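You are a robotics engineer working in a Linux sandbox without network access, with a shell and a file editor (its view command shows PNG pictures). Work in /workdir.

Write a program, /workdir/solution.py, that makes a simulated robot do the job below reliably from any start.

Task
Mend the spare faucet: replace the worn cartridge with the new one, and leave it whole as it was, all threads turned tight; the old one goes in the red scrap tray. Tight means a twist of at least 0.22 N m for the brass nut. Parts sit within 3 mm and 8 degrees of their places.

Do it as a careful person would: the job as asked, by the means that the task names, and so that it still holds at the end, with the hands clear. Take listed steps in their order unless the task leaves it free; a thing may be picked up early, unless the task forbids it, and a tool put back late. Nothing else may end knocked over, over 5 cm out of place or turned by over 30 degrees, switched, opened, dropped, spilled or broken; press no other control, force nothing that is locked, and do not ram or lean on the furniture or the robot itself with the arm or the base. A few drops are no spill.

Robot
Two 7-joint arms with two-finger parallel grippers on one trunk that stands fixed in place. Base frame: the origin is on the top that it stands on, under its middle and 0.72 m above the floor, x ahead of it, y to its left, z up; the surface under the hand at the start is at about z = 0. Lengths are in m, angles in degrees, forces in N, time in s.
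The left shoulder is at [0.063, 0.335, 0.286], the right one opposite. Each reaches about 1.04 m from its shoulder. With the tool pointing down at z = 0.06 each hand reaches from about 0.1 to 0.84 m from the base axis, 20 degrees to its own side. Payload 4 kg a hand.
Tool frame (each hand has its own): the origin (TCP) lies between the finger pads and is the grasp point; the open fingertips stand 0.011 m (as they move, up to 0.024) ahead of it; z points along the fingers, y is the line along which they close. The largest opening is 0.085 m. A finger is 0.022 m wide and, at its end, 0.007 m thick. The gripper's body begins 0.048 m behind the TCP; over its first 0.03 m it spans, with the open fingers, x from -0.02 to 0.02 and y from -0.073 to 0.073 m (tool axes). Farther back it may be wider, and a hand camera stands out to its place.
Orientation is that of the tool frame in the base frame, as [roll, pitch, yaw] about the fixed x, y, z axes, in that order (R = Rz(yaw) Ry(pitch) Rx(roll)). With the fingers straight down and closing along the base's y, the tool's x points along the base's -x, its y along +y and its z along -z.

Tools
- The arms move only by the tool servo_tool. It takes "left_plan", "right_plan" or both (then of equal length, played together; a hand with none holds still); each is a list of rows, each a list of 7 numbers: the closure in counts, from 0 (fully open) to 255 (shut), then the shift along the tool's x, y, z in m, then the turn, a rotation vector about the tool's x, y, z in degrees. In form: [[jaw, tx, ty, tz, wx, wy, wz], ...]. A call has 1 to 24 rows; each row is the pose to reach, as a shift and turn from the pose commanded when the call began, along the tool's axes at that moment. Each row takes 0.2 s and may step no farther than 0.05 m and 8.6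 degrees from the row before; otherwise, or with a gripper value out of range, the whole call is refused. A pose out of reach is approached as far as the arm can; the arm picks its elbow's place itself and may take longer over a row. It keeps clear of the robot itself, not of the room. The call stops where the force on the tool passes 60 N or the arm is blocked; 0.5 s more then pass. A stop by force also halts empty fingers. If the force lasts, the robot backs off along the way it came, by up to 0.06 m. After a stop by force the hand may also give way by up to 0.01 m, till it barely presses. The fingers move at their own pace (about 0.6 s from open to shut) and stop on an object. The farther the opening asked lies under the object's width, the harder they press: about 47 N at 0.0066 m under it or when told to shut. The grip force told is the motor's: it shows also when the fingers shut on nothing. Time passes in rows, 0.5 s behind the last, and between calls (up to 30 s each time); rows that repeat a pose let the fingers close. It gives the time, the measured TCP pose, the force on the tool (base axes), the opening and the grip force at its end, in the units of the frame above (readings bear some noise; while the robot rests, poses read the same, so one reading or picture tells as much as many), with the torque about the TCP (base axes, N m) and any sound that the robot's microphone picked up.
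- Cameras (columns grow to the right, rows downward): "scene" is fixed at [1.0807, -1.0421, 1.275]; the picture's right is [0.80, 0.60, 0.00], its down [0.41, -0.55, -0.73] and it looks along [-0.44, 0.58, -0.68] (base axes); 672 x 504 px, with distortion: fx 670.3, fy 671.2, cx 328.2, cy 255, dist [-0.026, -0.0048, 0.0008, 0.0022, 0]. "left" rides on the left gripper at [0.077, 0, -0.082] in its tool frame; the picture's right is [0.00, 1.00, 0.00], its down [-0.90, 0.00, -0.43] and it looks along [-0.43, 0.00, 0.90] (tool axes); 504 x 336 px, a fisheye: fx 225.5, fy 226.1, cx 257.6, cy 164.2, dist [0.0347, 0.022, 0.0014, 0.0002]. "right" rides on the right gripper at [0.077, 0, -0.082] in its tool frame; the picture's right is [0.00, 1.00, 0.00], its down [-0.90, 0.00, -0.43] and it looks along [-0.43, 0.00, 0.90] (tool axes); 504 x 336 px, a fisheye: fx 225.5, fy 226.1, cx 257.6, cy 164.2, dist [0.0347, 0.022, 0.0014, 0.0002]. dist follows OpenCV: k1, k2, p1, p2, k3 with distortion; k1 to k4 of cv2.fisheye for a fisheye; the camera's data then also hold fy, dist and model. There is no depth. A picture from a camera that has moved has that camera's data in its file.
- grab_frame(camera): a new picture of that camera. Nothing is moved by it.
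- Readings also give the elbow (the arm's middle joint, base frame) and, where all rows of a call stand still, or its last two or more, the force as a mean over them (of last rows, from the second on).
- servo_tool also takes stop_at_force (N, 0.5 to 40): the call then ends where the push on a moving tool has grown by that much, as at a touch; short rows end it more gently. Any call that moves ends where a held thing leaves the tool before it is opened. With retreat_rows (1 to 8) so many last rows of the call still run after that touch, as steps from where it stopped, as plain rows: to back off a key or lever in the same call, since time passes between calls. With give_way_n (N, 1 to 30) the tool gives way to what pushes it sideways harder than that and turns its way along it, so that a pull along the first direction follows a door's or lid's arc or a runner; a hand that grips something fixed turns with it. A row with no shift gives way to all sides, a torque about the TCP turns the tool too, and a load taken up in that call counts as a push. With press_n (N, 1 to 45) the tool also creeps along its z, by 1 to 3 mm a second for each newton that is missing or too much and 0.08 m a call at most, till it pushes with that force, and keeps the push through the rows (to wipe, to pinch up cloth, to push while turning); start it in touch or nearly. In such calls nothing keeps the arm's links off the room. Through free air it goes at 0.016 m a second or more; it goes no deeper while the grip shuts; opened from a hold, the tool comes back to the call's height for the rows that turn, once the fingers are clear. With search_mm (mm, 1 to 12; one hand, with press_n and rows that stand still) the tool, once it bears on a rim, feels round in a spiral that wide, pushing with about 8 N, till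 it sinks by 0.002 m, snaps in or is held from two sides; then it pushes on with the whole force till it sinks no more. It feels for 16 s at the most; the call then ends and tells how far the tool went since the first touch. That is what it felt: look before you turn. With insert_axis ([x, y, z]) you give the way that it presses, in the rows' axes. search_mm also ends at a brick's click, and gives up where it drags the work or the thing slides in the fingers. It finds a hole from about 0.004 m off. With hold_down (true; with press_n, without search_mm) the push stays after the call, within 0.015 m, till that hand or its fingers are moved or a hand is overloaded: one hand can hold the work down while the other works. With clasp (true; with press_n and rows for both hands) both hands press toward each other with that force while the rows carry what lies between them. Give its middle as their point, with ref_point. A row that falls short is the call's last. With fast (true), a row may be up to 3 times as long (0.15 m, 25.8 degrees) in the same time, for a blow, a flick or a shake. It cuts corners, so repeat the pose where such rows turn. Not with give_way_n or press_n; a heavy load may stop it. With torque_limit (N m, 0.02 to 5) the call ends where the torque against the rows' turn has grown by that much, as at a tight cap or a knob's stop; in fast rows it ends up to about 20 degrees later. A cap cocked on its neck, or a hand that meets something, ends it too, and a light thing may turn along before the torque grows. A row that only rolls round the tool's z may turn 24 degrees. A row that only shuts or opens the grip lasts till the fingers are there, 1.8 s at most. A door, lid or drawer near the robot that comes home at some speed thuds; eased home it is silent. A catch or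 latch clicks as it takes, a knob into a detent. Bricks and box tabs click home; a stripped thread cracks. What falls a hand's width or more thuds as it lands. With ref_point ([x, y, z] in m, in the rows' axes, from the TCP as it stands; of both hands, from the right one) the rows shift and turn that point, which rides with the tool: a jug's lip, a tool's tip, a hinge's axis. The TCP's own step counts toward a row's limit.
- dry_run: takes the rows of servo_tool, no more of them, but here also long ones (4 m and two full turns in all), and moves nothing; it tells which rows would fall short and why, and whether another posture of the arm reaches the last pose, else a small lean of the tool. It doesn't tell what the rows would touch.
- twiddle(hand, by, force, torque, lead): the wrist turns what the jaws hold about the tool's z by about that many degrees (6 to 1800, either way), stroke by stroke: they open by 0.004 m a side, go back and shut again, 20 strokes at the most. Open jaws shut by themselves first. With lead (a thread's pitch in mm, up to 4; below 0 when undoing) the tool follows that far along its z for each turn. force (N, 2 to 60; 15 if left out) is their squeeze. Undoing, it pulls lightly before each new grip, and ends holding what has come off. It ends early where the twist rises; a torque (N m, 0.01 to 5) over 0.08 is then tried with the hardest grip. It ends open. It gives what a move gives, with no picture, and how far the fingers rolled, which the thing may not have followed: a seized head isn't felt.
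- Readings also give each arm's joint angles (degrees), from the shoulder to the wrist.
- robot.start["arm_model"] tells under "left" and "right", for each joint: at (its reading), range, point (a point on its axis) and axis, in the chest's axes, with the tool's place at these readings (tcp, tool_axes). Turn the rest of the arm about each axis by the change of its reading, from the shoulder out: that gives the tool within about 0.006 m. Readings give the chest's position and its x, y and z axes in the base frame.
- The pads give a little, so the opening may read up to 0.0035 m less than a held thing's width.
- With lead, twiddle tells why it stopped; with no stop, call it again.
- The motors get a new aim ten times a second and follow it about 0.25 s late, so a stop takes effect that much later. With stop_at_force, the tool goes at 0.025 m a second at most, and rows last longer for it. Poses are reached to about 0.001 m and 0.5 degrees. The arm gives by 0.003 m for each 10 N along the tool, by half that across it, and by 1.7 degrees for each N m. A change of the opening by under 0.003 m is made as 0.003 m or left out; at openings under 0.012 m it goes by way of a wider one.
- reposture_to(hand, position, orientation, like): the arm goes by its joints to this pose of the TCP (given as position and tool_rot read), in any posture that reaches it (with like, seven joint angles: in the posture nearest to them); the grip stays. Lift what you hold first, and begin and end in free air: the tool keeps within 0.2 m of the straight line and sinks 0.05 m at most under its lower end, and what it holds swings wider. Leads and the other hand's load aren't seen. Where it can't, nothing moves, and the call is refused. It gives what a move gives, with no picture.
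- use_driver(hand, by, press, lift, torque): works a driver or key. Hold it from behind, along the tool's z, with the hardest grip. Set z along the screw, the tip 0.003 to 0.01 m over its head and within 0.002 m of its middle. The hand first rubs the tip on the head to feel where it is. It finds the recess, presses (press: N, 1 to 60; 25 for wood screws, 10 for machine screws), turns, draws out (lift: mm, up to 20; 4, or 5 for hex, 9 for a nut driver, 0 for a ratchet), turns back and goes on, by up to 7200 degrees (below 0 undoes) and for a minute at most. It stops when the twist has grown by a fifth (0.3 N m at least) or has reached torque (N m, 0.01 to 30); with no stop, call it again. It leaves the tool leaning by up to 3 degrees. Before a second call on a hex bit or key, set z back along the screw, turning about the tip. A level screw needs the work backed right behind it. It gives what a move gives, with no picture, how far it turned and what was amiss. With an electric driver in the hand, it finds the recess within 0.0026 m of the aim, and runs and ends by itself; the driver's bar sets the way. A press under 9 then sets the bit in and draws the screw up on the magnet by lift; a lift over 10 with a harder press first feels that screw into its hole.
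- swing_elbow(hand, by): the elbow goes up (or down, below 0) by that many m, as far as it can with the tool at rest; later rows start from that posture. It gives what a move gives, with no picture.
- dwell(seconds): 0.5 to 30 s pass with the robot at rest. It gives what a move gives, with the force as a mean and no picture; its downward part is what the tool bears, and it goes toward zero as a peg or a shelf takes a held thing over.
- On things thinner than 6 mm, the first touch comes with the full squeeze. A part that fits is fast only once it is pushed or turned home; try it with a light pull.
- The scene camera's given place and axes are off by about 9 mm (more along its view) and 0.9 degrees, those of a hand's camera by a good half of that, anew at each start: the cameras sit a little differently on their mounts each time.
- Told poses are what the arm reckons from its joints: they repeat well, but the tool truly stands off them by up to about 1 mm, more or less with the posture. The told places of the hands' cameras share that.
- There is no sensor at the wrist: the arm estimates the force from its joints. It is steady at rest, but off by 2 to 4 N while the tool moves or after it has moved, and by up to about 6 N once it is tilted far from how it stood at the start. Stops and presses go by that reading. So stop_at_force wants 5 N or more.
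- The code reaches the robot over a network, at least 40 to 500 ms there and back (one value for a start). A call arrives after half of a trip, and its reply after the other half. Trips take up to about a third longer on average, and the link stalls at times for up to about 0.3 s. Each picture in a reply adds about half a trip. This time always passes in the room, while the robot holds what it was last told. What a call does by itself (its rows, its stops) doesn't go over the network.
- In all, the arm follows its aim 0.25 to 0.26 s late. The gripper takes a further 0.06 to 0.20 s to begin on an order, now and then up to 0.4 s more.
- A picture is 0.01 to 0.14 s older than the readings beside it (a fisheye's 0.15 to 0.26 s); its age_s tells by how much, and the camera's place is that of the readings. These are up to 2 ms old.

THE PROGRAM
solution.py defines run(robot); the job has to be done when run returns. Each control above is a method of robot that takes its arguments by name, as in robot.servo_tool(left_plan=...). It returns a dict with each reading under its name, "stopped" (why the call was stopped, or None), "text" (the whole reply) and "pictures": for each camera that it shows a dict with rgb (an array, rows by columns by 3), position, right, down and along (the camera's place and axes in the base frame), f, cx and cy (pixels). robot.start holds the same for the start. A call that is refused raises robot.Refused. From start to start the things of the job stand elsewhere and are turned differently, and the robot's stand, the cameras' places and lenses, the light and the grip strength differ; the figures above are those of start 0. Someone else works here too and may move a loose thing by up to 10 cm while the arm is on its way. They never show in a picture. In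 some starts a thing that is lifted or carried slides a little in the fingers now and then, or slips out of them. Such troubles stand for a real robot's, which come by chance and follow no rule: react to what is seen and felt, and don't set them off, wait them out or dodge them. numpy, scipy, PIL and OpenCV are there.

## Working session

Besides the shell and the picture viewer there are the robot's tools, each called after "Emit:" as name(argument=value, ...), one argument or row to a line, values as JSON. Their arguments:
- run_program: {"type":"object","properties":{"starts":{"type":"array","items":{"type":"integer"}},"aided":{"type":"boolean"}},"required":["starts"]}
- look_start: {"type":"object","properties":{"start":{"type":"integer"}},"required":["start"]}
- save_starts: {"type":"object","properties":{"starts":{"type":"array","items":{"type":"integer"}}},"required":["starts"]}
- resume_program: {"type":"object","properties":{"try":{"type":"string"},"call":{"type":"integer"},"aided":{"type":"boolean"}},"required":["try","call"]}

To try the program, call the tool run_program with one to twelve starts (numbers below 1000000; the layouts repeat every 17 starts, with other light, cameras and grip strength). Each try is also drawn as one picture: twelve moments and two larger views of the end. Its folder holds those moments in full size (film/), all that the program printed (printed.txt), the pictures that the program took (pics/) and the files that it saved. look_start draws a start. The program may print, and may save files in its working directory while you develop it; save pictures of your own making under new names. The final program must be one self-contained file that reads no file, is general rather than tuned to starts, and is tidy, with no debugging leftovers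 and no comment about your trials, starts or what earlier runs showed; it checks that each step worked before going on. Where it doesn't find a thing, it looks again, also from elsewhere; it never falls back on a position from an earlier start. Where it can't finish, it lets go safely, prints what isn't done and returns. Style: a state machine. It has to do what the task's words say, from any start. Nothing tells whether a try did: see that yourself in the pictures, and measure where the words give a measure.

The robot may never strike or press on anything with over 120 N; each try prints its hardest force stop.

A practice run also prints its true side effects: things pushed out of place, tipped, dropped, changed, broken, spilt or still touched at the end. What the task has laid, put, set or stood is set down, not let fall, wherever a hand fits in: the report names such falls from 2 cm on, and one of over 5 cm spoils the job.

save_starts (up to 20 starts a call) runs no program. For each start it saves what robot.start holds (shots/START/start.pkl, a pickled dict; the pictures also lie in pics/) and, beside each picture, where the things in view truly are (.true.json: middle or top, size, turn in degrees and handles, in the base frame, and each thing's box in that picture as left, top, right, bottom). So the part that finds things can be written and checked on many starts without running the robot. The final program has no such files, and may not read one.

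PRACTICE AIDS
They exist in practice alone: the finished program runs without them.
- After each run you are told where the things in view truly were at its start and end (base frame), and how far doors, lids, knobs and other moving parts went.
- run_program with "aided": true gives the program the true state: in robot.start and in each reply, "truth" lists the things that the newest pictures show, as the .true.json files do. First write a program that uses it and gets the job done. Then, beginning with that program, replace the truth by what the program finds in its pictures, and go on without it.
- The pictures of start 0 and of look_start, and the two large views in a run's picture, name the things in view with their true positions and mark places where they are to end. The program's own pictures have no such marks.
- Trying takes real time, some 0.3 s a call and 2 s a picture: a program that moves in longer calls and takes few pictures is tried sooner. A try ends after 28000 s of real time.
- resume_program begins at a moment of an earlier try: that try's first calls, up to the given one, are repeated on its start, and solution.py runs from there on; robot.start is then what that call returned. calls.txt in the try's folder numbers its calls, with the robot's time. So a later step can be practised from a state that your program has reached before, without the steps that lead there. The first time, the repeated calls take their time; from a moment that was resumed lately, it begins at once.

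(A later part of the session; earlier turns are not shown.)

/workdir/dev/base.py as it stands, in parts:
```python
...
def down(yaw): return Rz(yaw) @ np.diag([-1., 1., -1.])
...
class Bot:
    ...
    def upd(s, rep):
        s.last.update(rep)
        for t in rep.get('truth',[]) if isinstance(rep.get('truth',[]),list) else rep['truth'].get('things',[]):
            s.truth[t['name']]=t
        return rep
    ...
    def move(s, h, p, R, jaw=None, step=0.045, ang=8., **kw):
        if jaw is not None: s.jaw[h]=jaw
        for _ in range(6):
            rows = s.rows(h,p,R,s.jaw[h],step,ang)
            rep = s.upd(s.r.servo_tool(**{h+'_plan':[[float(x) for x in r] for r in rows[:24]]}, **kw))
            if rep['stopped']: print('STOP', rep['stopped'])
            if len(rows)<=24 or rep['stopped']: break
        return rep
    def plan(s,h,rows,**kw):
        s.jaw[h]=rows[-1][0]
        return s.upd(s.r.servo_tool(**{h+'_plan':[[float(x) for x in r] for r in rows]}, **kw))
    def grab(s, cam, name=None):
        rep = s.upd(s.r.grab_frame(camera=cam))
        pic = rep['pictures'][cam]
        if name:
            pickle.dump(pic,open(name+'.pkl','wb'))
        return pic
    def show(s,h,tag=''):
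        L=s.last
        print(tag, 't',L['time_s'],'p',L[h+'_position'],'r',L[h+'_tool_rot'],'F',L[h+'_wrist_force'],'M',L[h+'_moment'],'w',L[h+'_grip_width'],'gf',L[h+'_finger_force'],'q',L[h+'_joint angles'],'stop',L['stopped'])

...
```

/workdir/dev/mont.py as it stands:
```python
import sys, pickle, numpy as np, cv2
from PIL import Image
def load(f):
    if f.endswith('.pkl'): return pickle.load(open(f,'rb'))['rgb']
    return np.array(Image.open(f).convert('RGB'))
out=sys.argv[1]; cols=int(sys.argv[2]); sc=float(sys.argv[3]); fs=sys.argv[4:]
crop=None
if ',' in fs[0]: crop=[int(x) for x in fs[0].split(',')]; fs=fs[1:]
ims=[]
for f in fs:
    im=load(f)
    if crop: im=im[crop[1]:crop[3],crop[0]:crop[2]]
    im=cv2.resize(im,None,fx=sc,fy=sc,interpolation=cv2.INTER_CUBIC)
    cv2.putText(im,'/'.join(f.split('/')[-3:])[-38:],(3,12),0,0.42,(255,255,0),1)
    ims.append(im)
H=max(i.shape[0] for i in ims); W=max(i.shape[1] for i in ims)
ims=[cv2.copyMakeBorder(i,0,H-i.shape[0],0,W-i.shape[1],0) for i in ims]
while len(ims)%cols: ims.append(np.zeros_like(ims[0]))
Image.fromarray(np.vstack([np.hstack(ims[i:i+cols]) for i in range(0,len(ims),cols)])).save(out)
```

View /tmp/m.png

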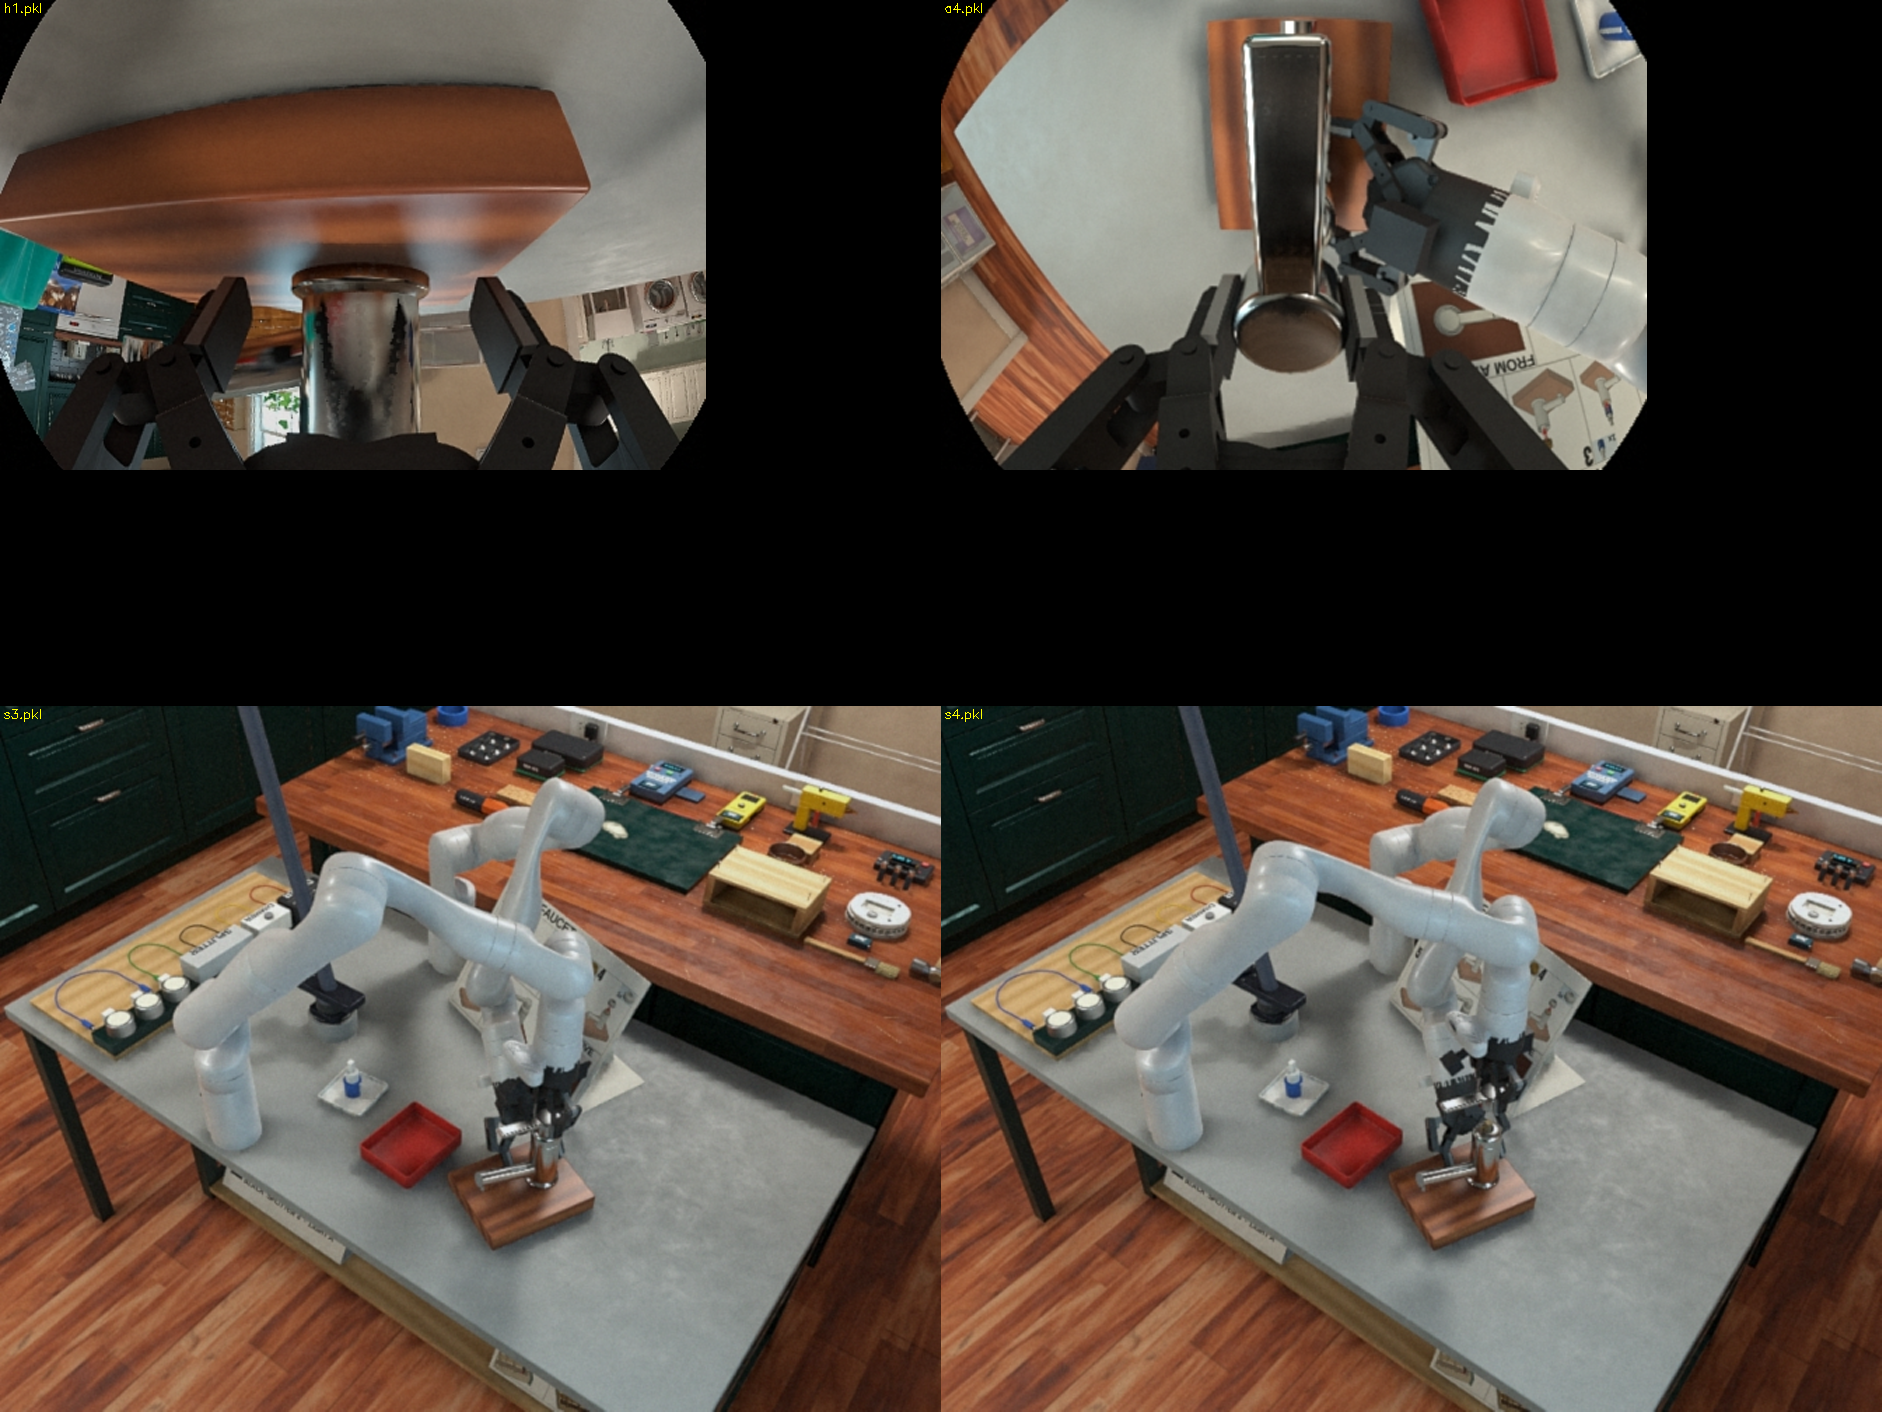

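```bash
cd /workdir; cat dev/base.py dev/kin.py > solution.py; cat >> solution.py <<'EOF'
def run(robot):
    b=Bot(robot); b.jaw['right']=255
    T=b.truth
    h='right'; g='left'
    f=np.array([0.577,-0.0985,0]); yaw=65
    P=np.array([0.45,-0.32,0])
    b.move(h,f+[0,0,0.26],down(yaw))
    b.move(h,P+[0,0,0.26],down(150))
    b.move(h,P+[0,0,0.035],down(150))
    b.move(h,P+[0,0,0.01],down(150),step=0.003,stop_at_force=6); b.show(h,'set')
    b.plan(h,[[0,0,0,0,0,0,0]]); b.move(h,P+[0,0,0.1],down(150)); b.grab(h,'b0'); print(T['chrome handle'])
    b.move(h,P+[0,0,0.26],down(150))
    b.move(h,f+[0,0,0.26],down(150))
    b.move(h,f+[0,0,0.19],down(150)); b.grab(h,'b1')
    b.move(h,f+[0,0,0.156],down(150),step=0.01); b.grab(h,'b2'); b.show(h)
    rep=b.upd(robot.twiddle(hand=h,by=-180,lead=-1.5,force=25)); print(rep['text'][-900:]); b.show(h); b.grab(h,'b3'); print(T['chrome dome'])
    for i in range(3):
        rep=b.upd(robot.twiddle(hand=h,by=-360,lead=-1.5,force=25)); print({k:v for k,v in rep.items() if not k.startswith(('left','right','chest','text','truth'))}); b.show(h); b.grab(h,f'c{i}'); print(T['chrome dome'])
        if b.last['right_finger_force']>5: break
EOF
```

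```text
(no output)
```

Emit:
resume_program(
  try="004_start0",
  call=28,
  aided=true,
)

```text
start 0: the program ran to its end; ended at 197 s after 21 calls; force stops 0; side effects: fct body is still touched; fct worn is still touched; picture: runs/005_start0/film.png
truly, at the start (base frame, m): spare faucet body middle [0.559, -0.135, 0.066], turned -25.0 degrees; new cartridge middle [0.165, -0.122, 0.045], turned 6.0 degrees; chrome dome middle [0.576, -0.098, 0.143], turned -25.0 degrees; chrome handle middle [0.561, -0.13, 0.173], turned -25.0 degrees; fct scrap top [0.343, -0.167, 0.004], turned 87.0 degrees; faucet leaflet middle [0.364, 0.235, 0.133], turned -20.0 degrees; red scrap tray middle [0.343, -0.167, 0.018], turned 87.0 degrees
truly, at the end (base frame, m): spare faucet body middle [0.561, -0.136, 0.066], turned -25.0 degrees; new cartridge middle [0.165, -0.122, 0.045], turned 6.0 degrees; chrome dome middle [0.578, -0.1, 0.143], turned -80.0 degrees; chrome handle middle [0.481, -0.338, 0.017], turned 60.0 degrees; worn cartridge middle [0.579, -0.1, 0.129], turned -25.0 degrees; fct scrap top [0.343, -0.167, 0.004], turned 87.0 degrees; red scrap tray middle [0.343, -0.167, 0.018], turned 87.0 degrees; faucet leaflet middle [0.364, 0.235, 0.133], turned -20.0 degrees; white spares tray middle [0.164, -0.123, 0.006], turned 6.0 degrees
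gf 0.0 q [3.5, 49.2, -42.6, 71.8, 32.7, 71.1, -76.3] stop None
time_s: 73.6
left_position: [0.5534, -0.0862, 0.0492]
left_tool_rot: [179.8, 43.3, 149.8]
left_wrist_force: [-4.9, 5.8, 29.0]
left_mean force: [-4.88, 5.88, 29.0]
left_still pressing with: 30
left_moment: [0.24, 0.48, -0.04]
left_grip_width: 0.0857
left_finger_force: 1.1
left_joint angles: [22.3, 55.4, -34.9, 107.5, 129.2, 39.0, 54.9]
left_elbow: [0.3809, 0.206, 0.528]
right_position: [0.5761, -0.0985, 0.1578]
right_tool_rot: [179.9, 0.0, 155.8]
right_wrist_force: [-1.9, -0.8, -2.1]
right_mean force: [-1.81, -0.71, -2.25]
right_moment: [-0.02, -0.3, -0.02]
right_grip_width: 0.0739
right_finger_force: 0.1
right_joint angles: [-5.1, 60.9, -71.6, 71.7, 56.5, 83.7, 95.9]
right_elbow: [0.4219, -0.372, 0.4959]
chest position: [-0.0001, 0.0, 0.2858]
chest axes: [[1.0, 0.0, 0.0005], [0.0, 1.0, -0.0001], [-0.0005, 0.0001, 1.0]]
fingers rolled: -180.0
strokes: 3
 t 73.6 p [0.5761, -0.0985, 0.1578] r [179.9, 0.0, 155.8] F [-1.9, -0.8, -2.1] M [-0.02, -0.3, -0.02] w 0.0739 gf 0.1 q [-5.1, 60.9, -71.6, 71.7, 56.5, 83.7, 95.9] stop None
{'name': 'chrome dome', 'centre': [0.577, -0.099, 0.143], 'size': [0.05, 0.05, 0.022], 'yaw': 37.0, 'tilt': 0, 'foot_top_z': [0.132, 0.155]}
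{'stopped': None, 'time_s': 120.5, 'fingers rolled': -360.0, 'strokes': 4, 'pictures': {}}
 t 120.5 p [0.5768, -0.0991, 0.161] r [-180.0, 1.0, 154.2] F [-2.5, 0.0, -1.3] M [-0.11, -0.4, 0.03] w 0.0739 gf 0.1 q [-0.3, 52.0, -53.1, 72.3, 41.8, 74.6, 102.1] stop None
{'name': 'chrome dome', 'centre': [0.577, -0.1, 0.143], 'size': [0.05, 0.05, 0.022], 'yaw': 145.0, 'tilt': 0, 'foot_top_z': [0.132, 0.155]}
{'stopped': None, 'time_s': 167.8, 'fingers rolled': -360.0, 'strokes': 4, 'pictures': {}}
 t 167.8 p [0.5767, -0.0994, 0.1652] r [179.4, 1.5, 153.0] F [-0.1, 0.6, -1.5] M [-0.27, -0.07, -0.06] w 0.0739 gf 0.0 q [2.8, 47.9, -43.8, 73.3, 34.2, 70.4, 105.4] stop None
{'name': 'chrome dome', 'centre': [0.578, -0.1, 0.143], 'size': [0.05, 0.05, 0.022], 'yaw': -110.0, 'tilt': 0, 'foot_top_z': [0.132, 0.155]}
{'stopped': 'the grip shut on nothing', 'time_s': 197.3, 'fingers rolled': -61.0, 'strokes': 2, 'pictures': {}}
 t 197.3 p [0.5776, -0.0977, 0.1805] r [175.7, -2.6, 32.5] F [2.5, -1.2, -1.9] M [0.04, 0.09, 0.12] w 0.0143 gf 47.1 q [20.1, 39.4, -11.1, 74.6, 12.3, 64.2, -1.3] stop the grip shut on nothing
{'name': 'chrome dome', 'centre': [0.578, -0.1, 0.143], 'size': [0.05, 0.05, 0.022], 'yaw': -80.0, 'tilt': 0, 'foot_top_z': [0.132, 0.155]}
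```

```bash
cd /workdir/runs/005_start0; ls; head -20 printed.txt | cut -c1-220; cat calls.txt | tail -22; python3 ../../dev/mont.py /tmp/m.png 3 1.3 b?.pkl c?.pkl
```

```text
b0.pkl
b1.pkl
b2.pkl
b3.pkl
c0.pkl
c1.pkl
c2.pkl
calls.txt
film
film.png
pics
printed.txt
solution.py
STOP stopped in row 7 (right hand): the force on the tool changed by as much as was asked; the commanded pose now lies on the row's line, as far along as the tool got
set t 43.3 p [0.4499, -0.3194, 0.0226] r [180.0, 0.0, -30.1] F [0.2, -0.8, -1.3] M [-0.04, 0.01, 0.01] w 0.042 gf 45.6 q [-21.4, 43.5, -33.0, 116.4, 43.7, 32.9, -72.7] stop stopped in row 7 (right hand): the force on the
{'name': 'chrome handle', 'centre': [0.481, -0.338, 0.017], 'size': [0.042, 0.113, 0.035], 'yaw': 60.0, 'tilt': 0, 'foot_top_z': [0.0, 0.035]}
 t 53.0 p [0.5764, -0.0978, 0.1556] r [179.9, 0.1, -30.0] F [0.4, 0.5, -2.0] M [-0.25, 0.01, 0.0] w 0.0851 gf 0.0 q [3.5, 49.2, -42.6, 71.8, 32.7, 71.1, -76.3] stop None
time_s: 73.6
left_position: [0.5534, -0.0862, 0.0492]
left_tool_rot: [179.8, 43.3, 149.8]
left_wrist_force: [-4.9, 5.8, 29.0]
left_mean force: [-4.88, 5.88, 29.0]
left_still pressing with: 30
left_moment: [0.24, 0.48, -0.04]
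left_grip_width: 0.0857
left_finger_force: 1.1
left_joint angles: [22.3, 55.4, -34.9, 107.5, 129.2, 39.0, 54.9]
left_elbow: [0.3809, 0.206, 0.528]
right_position: [0.5761, -0.0985, 0.1578]
right_tool_rot: [179.9, 0.0, 155.8]
right_wrist_force: [-1.9, -0.8, -2.1]
right_mean force: [-1.81, -0.71, -2.25]
right_moment: [-0.02, -0.3, -0.02]
28 35.8 s grab_frame
29 36.6 s servo_tool
30 39.6 s servo_tool
31 41.4 s servo_tool
32 43.3 s servo_tool
33 44.7 s servo_tool
34 45.6 s servo_tool
35 45.7 s grab_frame
36 47.2 s servo_tool
37 49.8 s servo_tool
38 51.6 s servo_tool
39 51.6 s grab_frame
40 53.0 s servo_tool
41 53.1 s grab_frame
42 73.6 s twiddle
43 73.7 s grab_frame
44 120.5 s twiddle
45 120.6 s grab_frame
46 167.8 s twiddle
47 167.8 s grab_frame
48 197.3 s twiddle
49 197.4 s grab_frame
```

View /tmp/m.png

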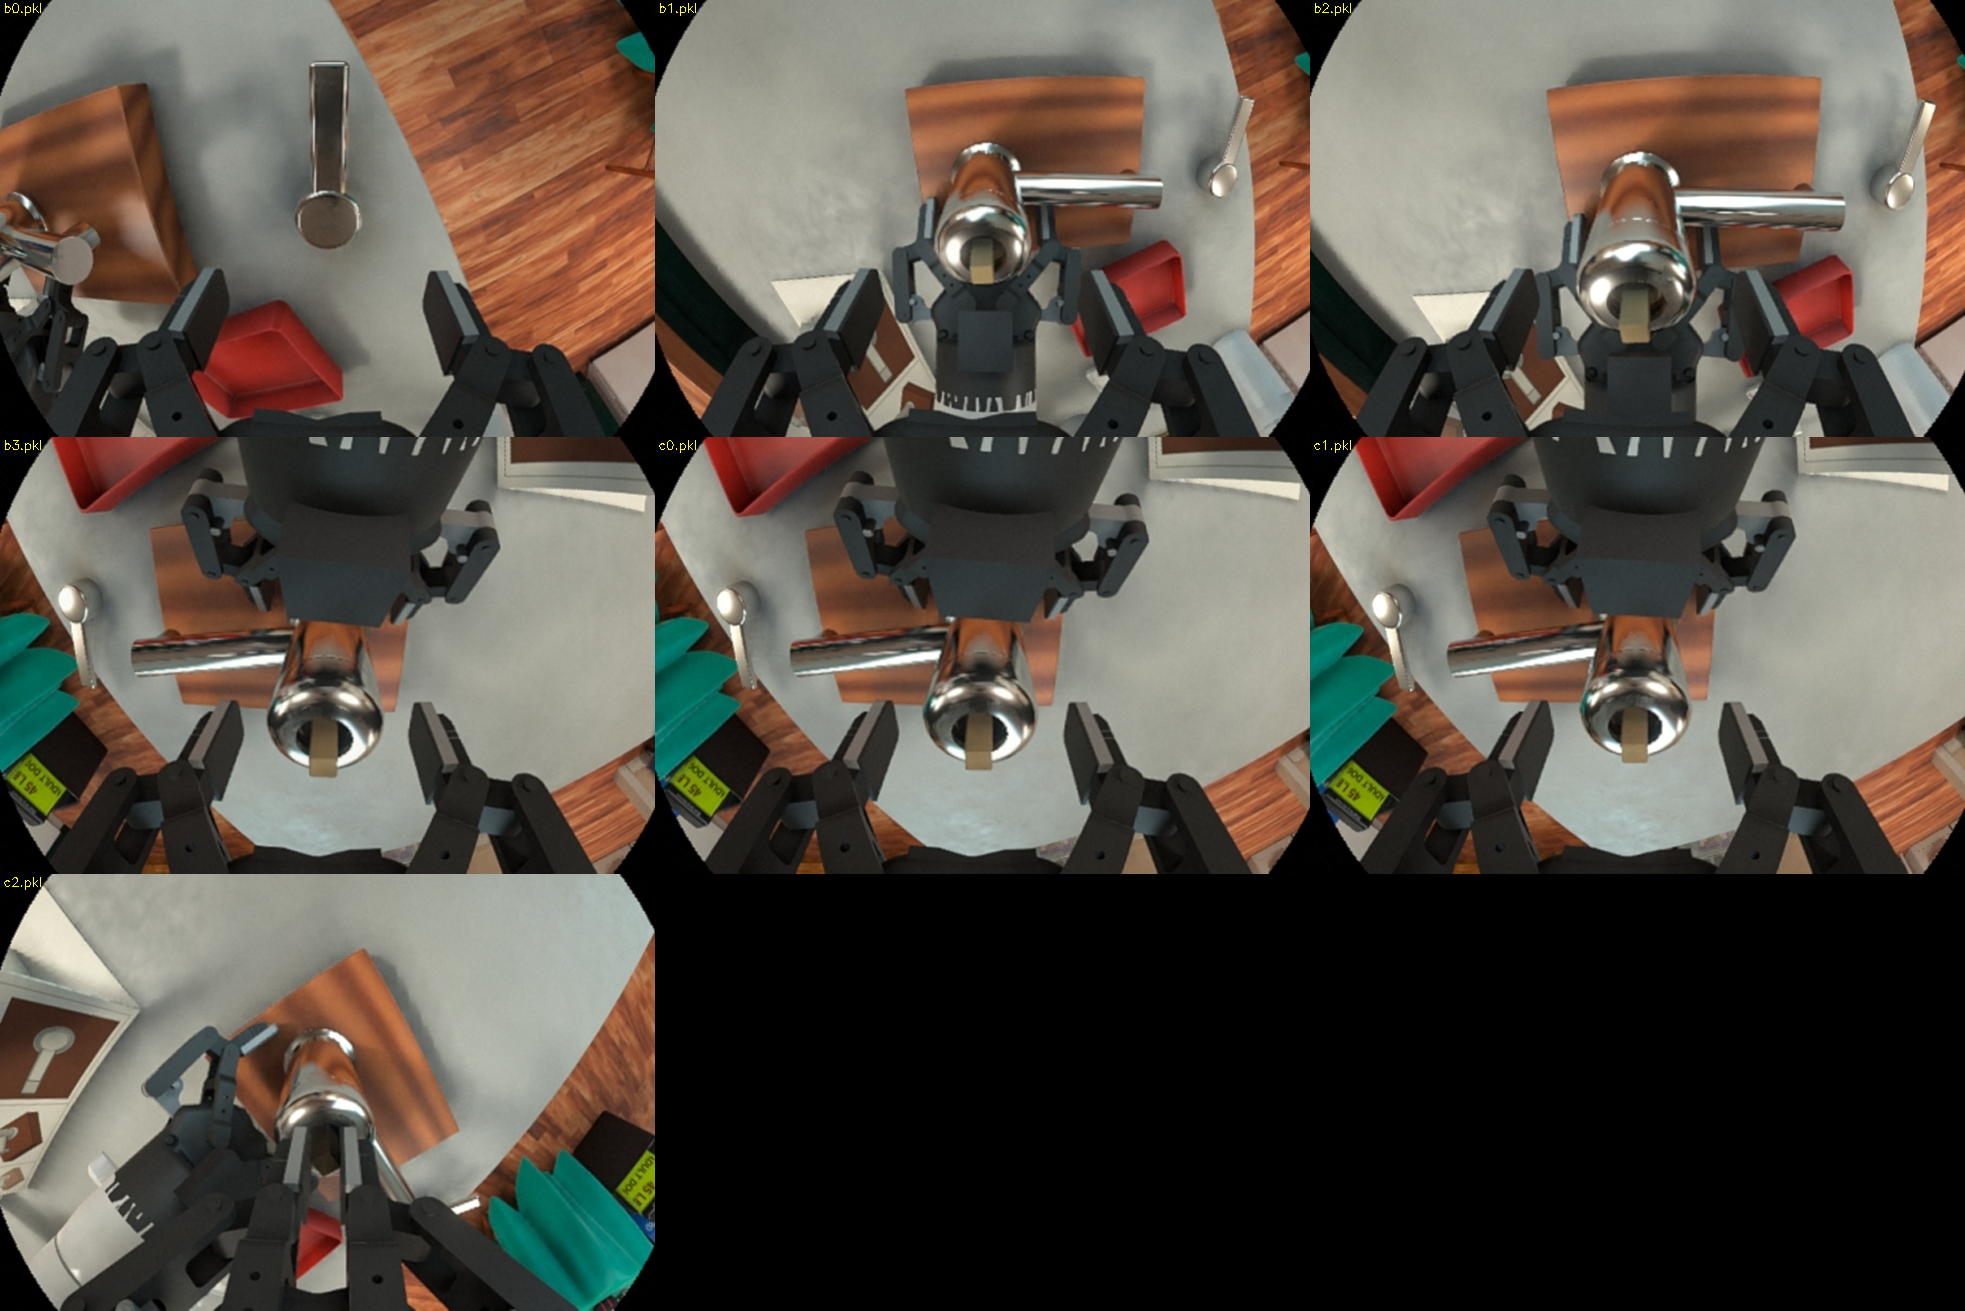

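```bash
cd /workdir; sed -i "s/'q',L\[h+'_joint angles'\],'stop',L\['stopped'\])/'stop',(L['stopped'] or '')[:60])/" dev/base.py; cat dev/base.py dev/kin.py > solution.py; cat >> solution.py <<'EOF'
def run(robot):
    b=Bot(robot)
    T=b.truth
    h='right'; g='left'
    f=np.array([0.577,-0.099,0]); yaw=150
    b.move(h,f+[0,0,0.152],down(150),step=0.01)
    b.plan(h,[[255,0,0,0,0,0,0]]); b.show(h,'grip'); b.grab(h,'d0')
    for i in range(4):
        b.plan(h,[[255,0,0,0,0,0,-5*k] for k in range(1,5)]); b.show(h,'turn'); b.grab('scene'); print(T['chrome dome'])
    for i in range(12):
        rep=b.plan(h,[[255,0,0,-0.0015,0,0,0]]); b.show(h,'pull')
        if b.last['right_wrist_force'][2]<-45: break
    b.grab(h,'d1'); print(T['chrome dome'])
    b.plan(h,[[255,0,0,-0.005*k,0,0,0] for k in range(1,9)]); b.show(h,'pull'); b.grab(h,'d2'); b.grab('scene','s4'); b.grab(g,'h4')
    print(T['chrome dome'],T.keys())
EOF
```

```text
(no output)
```

Emit:
resume_program(
  try="005_start0",
  call=41,
  aided=true,
)

```text
start 0: the program ran to its end; ended at 74 s after 28 calls; force stops 0; side effects: fct body is still touched; fct dome is still touched; picture: runs/006_start0/film.png
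truly, at the start (base frame, m): spare faucet body middle [0.559, -0.135, 0.066], turned -25.0 degrees; new cartridge middle [0.165, -0.122, 0.045], turned 6.0 degrees; chrome dome middle [0.576, -0.098, 0.143], turned -25.0 degrees; chrome handle middle [0.561, -0.13, 0.173], turned -25.0 degrees; fct scrap top [0.343, -0.167, 0.004], turned 87.0 degrees; faucet leaflet middle [0.364, 0.235, 0.133], turned -20.0 degrees; red scrap tray middle [0.343, -0.167, 0.018], turned 87.0 degrees
truly, at the end (base frame, m): spare faucet body middle [0.56, -0.135, 0.066], turned -25.0 degrees; new cartridge middle [0.165, -0.122, 0.045], turned 6.0 degrees; brass nut middle [0.577, -0.099, 0.135], turned -25.0 degrees; chrome dome middle [0.576, -0.1, 0.201], turned 46.0 degrees; chrome handle middle [0.481, -0.338, 0.017], turned 60.0 degrees; worn cartridge middle [0.578, -0.1, 0.129], turned -25.0 degrees; fct scrap top [0.343, -0.167, 0.004], turned 87.0 degrees; red scrap tray middle [0.343, -0.167, 0.018], turned 87.0 degrees; faucet leaflet middle [0.364, 0.235, 0.133], turned -20.0 degrees; white spares tray middle [0.164, -0.123, 0.006], turned 6.0 degrees
e', 'centre': [0.577, -0.099, 0.144], 'size': [0.05, 0.05, 0.022], 'yaw': 26.0, 'tilt': 0, 'foot_top_z': [0.132, 0.155]}
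turn t 61.7 p [0.5768, -0.0988, 0.1527] r [-180.0, -0.1, 50.4] F [-0.2, 1.1, 1.7] M [0.11, 0.19, -0.08] w 0.0501 gf 46.0 stop 
{'name': 'chrome dome', 'centre': [0.576, -0.1, 0.144], 'size': [0.05, 0.05, 0.022], 'yaw': 46.0, 'tilt': 0, 'foot_top_z': [0.132, 0.155]}
pull t 62.8 p [0.5771, -0.0985, 0.1537] r [179.9, -0.2, 50.2] F [1.4, 1.8, -2.4] M [-0.11, 0.02, -0.09] w 0.0501 gf 45.7 stop 
pull t 63.6 p [0.5772, -0.0988, 0.1547] r [-180.0, -0.2, 50.2] F [0.1, 2.6, -3.2] M [-0.18, 0.01, -0.05] w 0.0501 gf 46.2 stop 
pull t 64.4 p [0.5775, -0.0998, 0.1563] r [179.9, -0.1, 50.2] F [0.1, 0.3, -2.3] M [-0.23, -0.04, -0.05] w 0.0501 gf 45.7 stop 
pull t 65.2 p [0.5769, -0.0992, 0.1581] r [179.9, -0.2, 50.2] F [-0.3, 0.1, -1.7] M [-0.2, -0.12, -0.05] w 0.0501 gf 45.8 stop 
pull t 66.0 p [0.577, -0.0992, 0.1596] r [179.9, -0.2, 50.2] F [-0.2, 0.2, -2.1] M [-0.26, -0.07, -0.05] w 0.0501 gf 45.9 stop 
pull t 66.7 p [0.5768, -0.0993, 0.161] r [179.9, -0.2, 50.2] F [-0.3, 0.2, -2.3] M [-0.25, -0.1, -0.05] w 0.0501 gf 45.4 stop 
pull t 67.5 p [0.5768, -0.0994, 0.1622] r [179.9, -0.2, 50.2] F [-0.4, 0.7, -2.2] M [-0.33, -0.1, -0.03] w 0.0501 gf 46.4 stop 
pull t 68.3 p [0.5767, -0.0992, 0.1638] r [179.9, -0.2, 50.2] F [0.3, 1.0, -2.5] M [-0.37, 0.0, -0.03] w 0.0501 gf 45.7 stop 
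pull t 69.1 p [0.5768, -0.0992, 0.1654] r [179.9, -0.2, 50.2] F [0.3, 1.2, -2.3] M [-0.33, 0.0, -0.02] w 0.0501 gf 46.1 stop 
pull t 69.8 p [0.5769, -0.0991, 0.1666] r [179.9, -0.2, 50.2] F [0.0, 0.9, -3.3] M [-0.32, -0.07, -0.01] w 0.0501 gf 46.4 stop 
pull t 70.6 p [0.5769, -0.0992, 0.1684] r [179.9, -0.2, 50.2] F [0.1, 0.8, -2.7] M [-0.32, -0.06, -0.06] w 0.0501 gf 46.0 stop 
pull t 71.4 p [0.5769, -0.099, 0.1698] r [179.9, -0.2, 50.2] F [0.1, 0.2, -3.2] M [-0.23, -0.08, -0.1] w 0.0501 gf 46.4 stop 
{'name': 'chrome dome', 'centre': [0.576, -0.1, 0.161], 'size': [0.05, 0.05, 0.022], 'yaw': 46.0, 'tilt': 0, 'foot_top_z': [0.15, 0.172]}
pull t 73.7 p [0.5767, -0.0987, 0.2099] r [179.9, -0.2, 50.3] F [0.6, 1.6, -2.0] M [-0.35, 0.1, -0.09] w 0.0501 gf 46.1 stop 
{'name': 'chrome dome', 'centre': [0.576, -0.1, 0.201], 'size': [0.05, 0.05, 0.022], 'yaw': 46.0, 'tilt': 0, 'foot_top_z': [0.19, 0.212]} dict_keys(['spare faucet body', 'new cartridge', 'brass nut', 'chrome dome', 'chrome handle', 'worn cartridge', 'fct scrap', 'red scrap tray', 'faucet leaflet', 'white spares tray'])
```

```bash
cd /workdir/runs/006_start0; head -8 printed.txt | cut -c1-180; python3 ../../dev/mont.py /tmp/m.png 3 2.2 130,100,390,336 d?.pkl; cat pics/*right.json | tail -c 300; ls pics | tail -5
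```

```text
grip t 55.8 p [0.5771, -0.0991, 0.1524] r [179.9, -0.1, -29.9] F [-0.8, 1.8, 1.9] M [-0.52, -0.16, 0.0] w 0.0501 gf 46.8 stop 
turn t 57.3 p [0.5774, -0.099, 0.1527] r [180.0, -0.2, -10.0] F [-2.5, 1.9, 0.4] M [-0.31, -0.44, -0.02] w 0.0501 gf 46.2 stop 
{'name': 'chrome dome', 'centre': [0.577, -0.099, 0.144], 'size': [0.05, 0.05, 0.022], 'yaw': -14.0, 'tilt': 0, 'foot_top_z': [0.132, 0.155]}
turn t 58.8 p [0.577, -0.0987, 0.1527] r [179.9, -0.2, 9.9] F [-0.6, -0.2, 0.2] M [-0.13, -0.11, 0.01] w 0.0501 gf 46.2 stop 
{'name': 'chrome dome', 'centre': [0.576, -0.099, 0.144], 'size': [0.05, 0.05, 0.022], 'yaw': 6.0, 'tilt': 0, 'foot_top_z': [0.132, 0.155]}
turn t 60.2 p [0.5774, -0.0985, 0.1527] r [-180.0, -0.3, 30.2] F [-1.0, 0.7, 0.9] M [0.04, -0.1, 0.01] w 0.0501 gf 45.8 stop 
{'name': 'chrome dome', 'centre': [0.577, -0.099, 0.144], 'size': [0.05, 0.05, 0.022], 'yaw': 26.0, 'tilt': 0, 'foot_top_z': [0.132, 0.155]}
turn t 61.7 p [0.5768, -0.0988, 0.1527] r [-180.0, -0.1, 50.4] F [-0.2, 1.1, 1.7] M [0.11, 0.19, -0.08] w 0.0501 gf 46.0 stop 
fisheye", "age_s": 0.234}{"position": [0.6248, -0.04, 0.2919], "right": [0.7678, -0.6407, 0.0004], "down": [-0.5789, -0.6934, 0.4291], "along": [-0.2746, -0.3297, -0.9033], "f": 225.5, "cx": 257.6, "cy": 164.2, "fy": 226.1, "dist": [0.0347, 0.022, 0.0014, 0.0002], "model": "fisheye", "age_s": 0.215}080_right.png
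081_scene.json
081_scene.png
082_left.json
082_left.png
```

View /tmp/m.png

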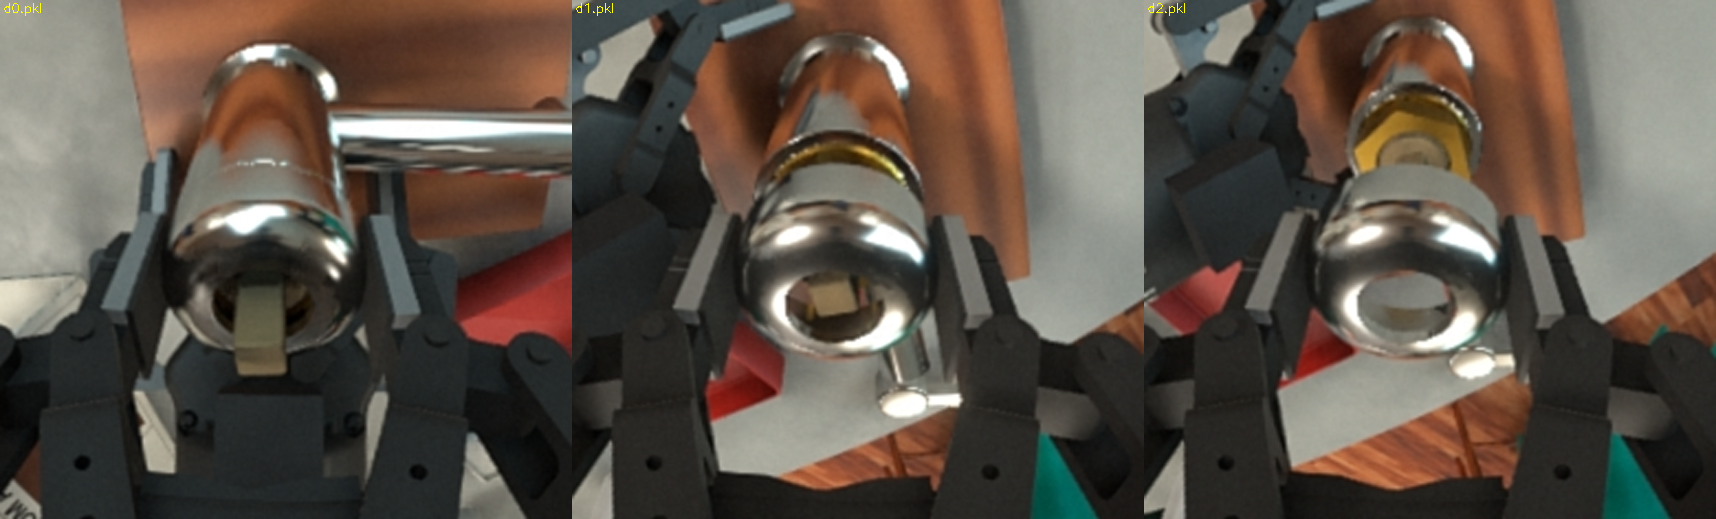

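```bash
cd /workdir; cat dev/base.py dev/kin.py > solution.py; cat >> solution.py <<'EOF'
def short(t): return (t['centre'],t['yaw'],t['tilt'],t['foot_top_z'])
def run(robot):
    b=Bot(robot); b.jaw['right']=255
    T=b.truth
    h='right'; g='left'
    f=np.array([0.577,-0.099,0]); yaw=150
    P=np.array([0.36,-0.31,0])
    b.move(h,f+[0,0,0.24],down(150))
    b.move(h,P+[0,0,0.24],down(150))
    b.move(h,P+[0,0,0.035],down(150))
    b.move(h,P+[0,0,0.01],down(150),step=0.003,stop_at_force=6); b.show(h,'set')
    b.plan(h,[[0,0,0,0,0,0,0]]); b.move(h,P+[0,0,0.1],down(150)); b.grab(h,'b0'); print(T['chrome dome'])
    b.move(h,P+[0,0,0.24],down(150))
    b.move(h,f+[0,0,0.24],down(155))
    b.move(h,f+[0,0,0.19],down(155)); b.grab(h,'b1'); print(T['brass nut'])
    b.move(h,f+[0.03,-0.015,0.185],down(155)); b.grab(h,'b2')
    b.move(h,f+[0,0,0.185],down(155))
    b.move(h,f+[0,0,0.158],down(155),step=0.01); b.grab(h,'b3'); b.show(h)
    b.plan(h,[[255,0,0,0,0,0,0]]); b.show(h,'grip'); b.grab(h,'b4')
    for i in range(6):
        b.plan(h,[[255,0,0,0,0,0,-3*k] for k in range(1,3)]); b.show(h,'turn'); b.grab('scene'); print(short(T['brass nut']),short(T['spare faucet body']))
    for i in range(3):
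        b.plan(h,[[255,0,0,0,0,0,-10*k] for k in range(1,4)]); b.show(h,'turn'); b.grab('scene'); print(short(T['brass nut']),short(T['spare faucet body']))
EOF
```

```text
(no output)
```

Emit:
resume_program(
  try="006_start0",
  call=69,
  aided=true,
)

```text
start 0: the program ran to its end; ended at 106 s after 36 calls; force stops 0; side effects: fct body is still touched; fct nut is still touched; picture: runs/007_start0/film.png
truly, at the start (base frame, m): spare faucet body middle [0.559, -0.135, 0.066], turned -25.0 degrees; new cartridge middle [0.165, -0.122, 0.045], turned 6.0 degrees; chrome dome middle [0.576, -0.098, 0.143], turned -25.0 degrees; chrome handle middle [0.561, -0.13, 0.173], turned -25.0 degrees; fct scrap top [0.343, -0.167, 0.004], turned 87.0 degrees; faucet leaflet middle [0.364, 0.235, 0.133], turned -20.0 degrees; red scrap tray middle [0.343, -0.167, 0.018], turned 87.0 degrees
truly, at the end (base frame, m): spare faucet body middle [0.56, -0.136, 0.066], turned -25.0 degrees; new cartridge middle [0.165, -0.122, 0.045], turned 6.0 degrees; brass nut middle [0.577, -0.099, 0.136], turned 101.0 degrees; chrome dome middle [0.36, -0.309, 0.011], turned -34.0 degrees; chrome handle middle [0.481, -0.338, 0.017], turned 60.0 degrees; worn cartridge middle [0.578, -0.1, 0.129], turned -25.0 degrees; fct scrap top [0.343, -0.167, 0.004], turned 87.0 degrees; red scrap tray middle [0.343, -0.167, 0.018], turned 87.0 degrees; faucet leaflet middle [0.364, 0.235, 0.133], turned -20.0 degrees; white spares tray middle [0.164, -0.123, 0.006], turned 6.0 degrees
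ize': [0.05, 0.05, 0.022], 'yaw': -34.0, 'tilt': 0, 'foot_top_z': [0.0, 0.023]}
{'name': 'brass nut', 'centre': [0.577, -0.099, 0.135], 'size': [0.041, 0.04, 0.022], 'yaw': -25.0, 'tilt': 0, 'foot_top_z': [0.124, 0.146]}
 t 93.3 p [0.5772, -0.0992, 0.1581] r [179.8, 0.1, -25.1] F [-0.7, 2.0, -0.6] M [-0.34, -0.08, -0.01] w 0.0848 gf 0.0 stop 
grip t 94.8 p [0.5773, -0.0994, 0.158] r [180.0, 0.4, -25.1] F [0.6, 1.6, 0.0] M [-0.57, 0.36, 0.03] w 0.0356 gf 46.6 stop 
turn t 96.1 p [0.5773, -0.0994, 0.158] r [-180.0, 0.4, -19.0] F [0.1, 0.4, -2.0] M [0.07, -0.06, -0.01] w 0.0356 gf 47.2 stop 
([0.577, -0.099, 0.135], -19.0, 0, [0.124, 0.146]) ([0.56, -0.136, 0.066], -25.0, 0, [0.0, 0.132])
turn t 97.4 p [0.5773, -0.0994, 0.158] r [-180.0, 0.3, -12.8] F [-0.5, 2.0, -1.0] M [-0.65, -0.27, 0.0] w 0.0356 gf 47.0 stop 
([0.577, -0.099, 0.135], -13.0, 0, [0.124, 0.146]) ([0.56, -0.136, 0.066], -25.0, 0, [0.0, 0.132])
turn t 98.5 p [0.5773, -0.0994, 0.158] r [180.0, 0.3, -6.9] F [-1.4, 1.7, -1.2] M [-0.62, -0.38, -0.05] w 0.0356 gf 46.7 stop 
([0.577, -0.099, 0.135], -7.0, 0, [0.124, 0.146]) ([0.56, -0.136, 0.066], -25.0, 0, [0.0, 0.132])
turn t 99.6 p [0.5773, -0.0994, 0.1581] r [179.9, 0.2, -0.9] F [0.4, -0.5, -0.3] M [-0.14, 0.12, -0.1] w 0.0356 gf 47.1 stop 
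([0.577, -0.099, 0.135], -1.0, 0, [0.124, 0.146]) ([0.56, -0.136, 0.066], -25.0, 0, [0.0, 0.132])
turn t 100.7 p [0.5774, -0.0994, 0.1581] r [179.9, 0.2, 5.0] F [0.7, 0.9, -0.6] M [-0.28, 0.02, -0.13] w 0.0356 gf 46.8 stop 
([0.577, -0.099, 0.135], 5.0, 0, [0.124, 0.146]) ([0.56, -0.136, 0.066], -25.0, 0, [0.0, 0.132])
turn t 101.8 p [0.5774, -0.0994, 0.1581] r [180.0, 0.2, 11.2] F [1.4, 0.8, 0.2] M [-0.57, -0.06, -0.04] w 0.0356 gf 46.7 stop 
([0.577, -0.099, 0.135], 11.0, 0, [0.124, 0.146]) ([0.56, -0.136, 0.066], -25.0, 0, [0.0, 0.132])
turn t 103.1 p [0.5774, -0.0993, 0.1583] r [-180.0, 0.2, 41.0] F [1.2, 1.4, -2.1] M [-0.15, 0.01, -0.09] w 0.0356 gf 46.8 stop 
([0.577, -0.099, 0.135], 41.0, 0, [0.124, 0.146]) ([0.56, -0.136, 0.066], -25.0, 0, [0.0, 0.132])
turn t 104.5 p [0.5773, -0.0993, 0.1584] r [-179.9, 0.1, 71.2] F [-1.7, -0.6, 0.8] M [0.0, -0.39, -0.01] w 0.0356 gf 47.3 stop 
([0.577, -0.099, 0.135], 71.0, 0, [0.124, 0.146]) ([0.56, -0.136, 0.066], -25.0, 0, [0.0, 0.132])
turn t 105.8 p [0.5773, -0.0993, 0.1585] r [-179.9, 0.0, 101.2] F [-0.5, 1.6, -0.9] M [-0.49, -0.27, -0.04] w 0.0356 gf 47.0 stop 
([0.577, -0.099, 0.136], 101.0, 0, [0.125, 0.147]) ([0.56, -0.136, 0.066], -25.0, 0, [0.0, 0.132])
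```

```bash
cd /workdir/runs/007_start0; tail -1 calls.txt; head -3 printed.txt | cut -c1-180; python3 ../../dev/mont.py /tmp/m.png 3 2.4 130,80,390,316 b?.pkl
```

```text
105 105.9 s grab_frame
STOP stopped in row 7 (right hand): the force on the tool changed by as much as was asked; the commanded pose now lies on the row's line, as far along as the tool got
set t 82.3 p [0.3605, -0.3096, 0.0214] r [179.9, 0.0, -30.0] F [-1.9, 1.0, -0.3] M [-0.17, -0.42, -0.09] w 0.0501 gf 45.8 stop stopped in row 7 (right hand): the force on the tool 
{'name': 'chrome dome', 'centre': [0.36, -0.309, 0.011], 'size': [0.05, 0.05, 0.022], 'yaw': -34.0, 'tilt': 0, 'foot_top_z': [0.0, 0.023]}
```

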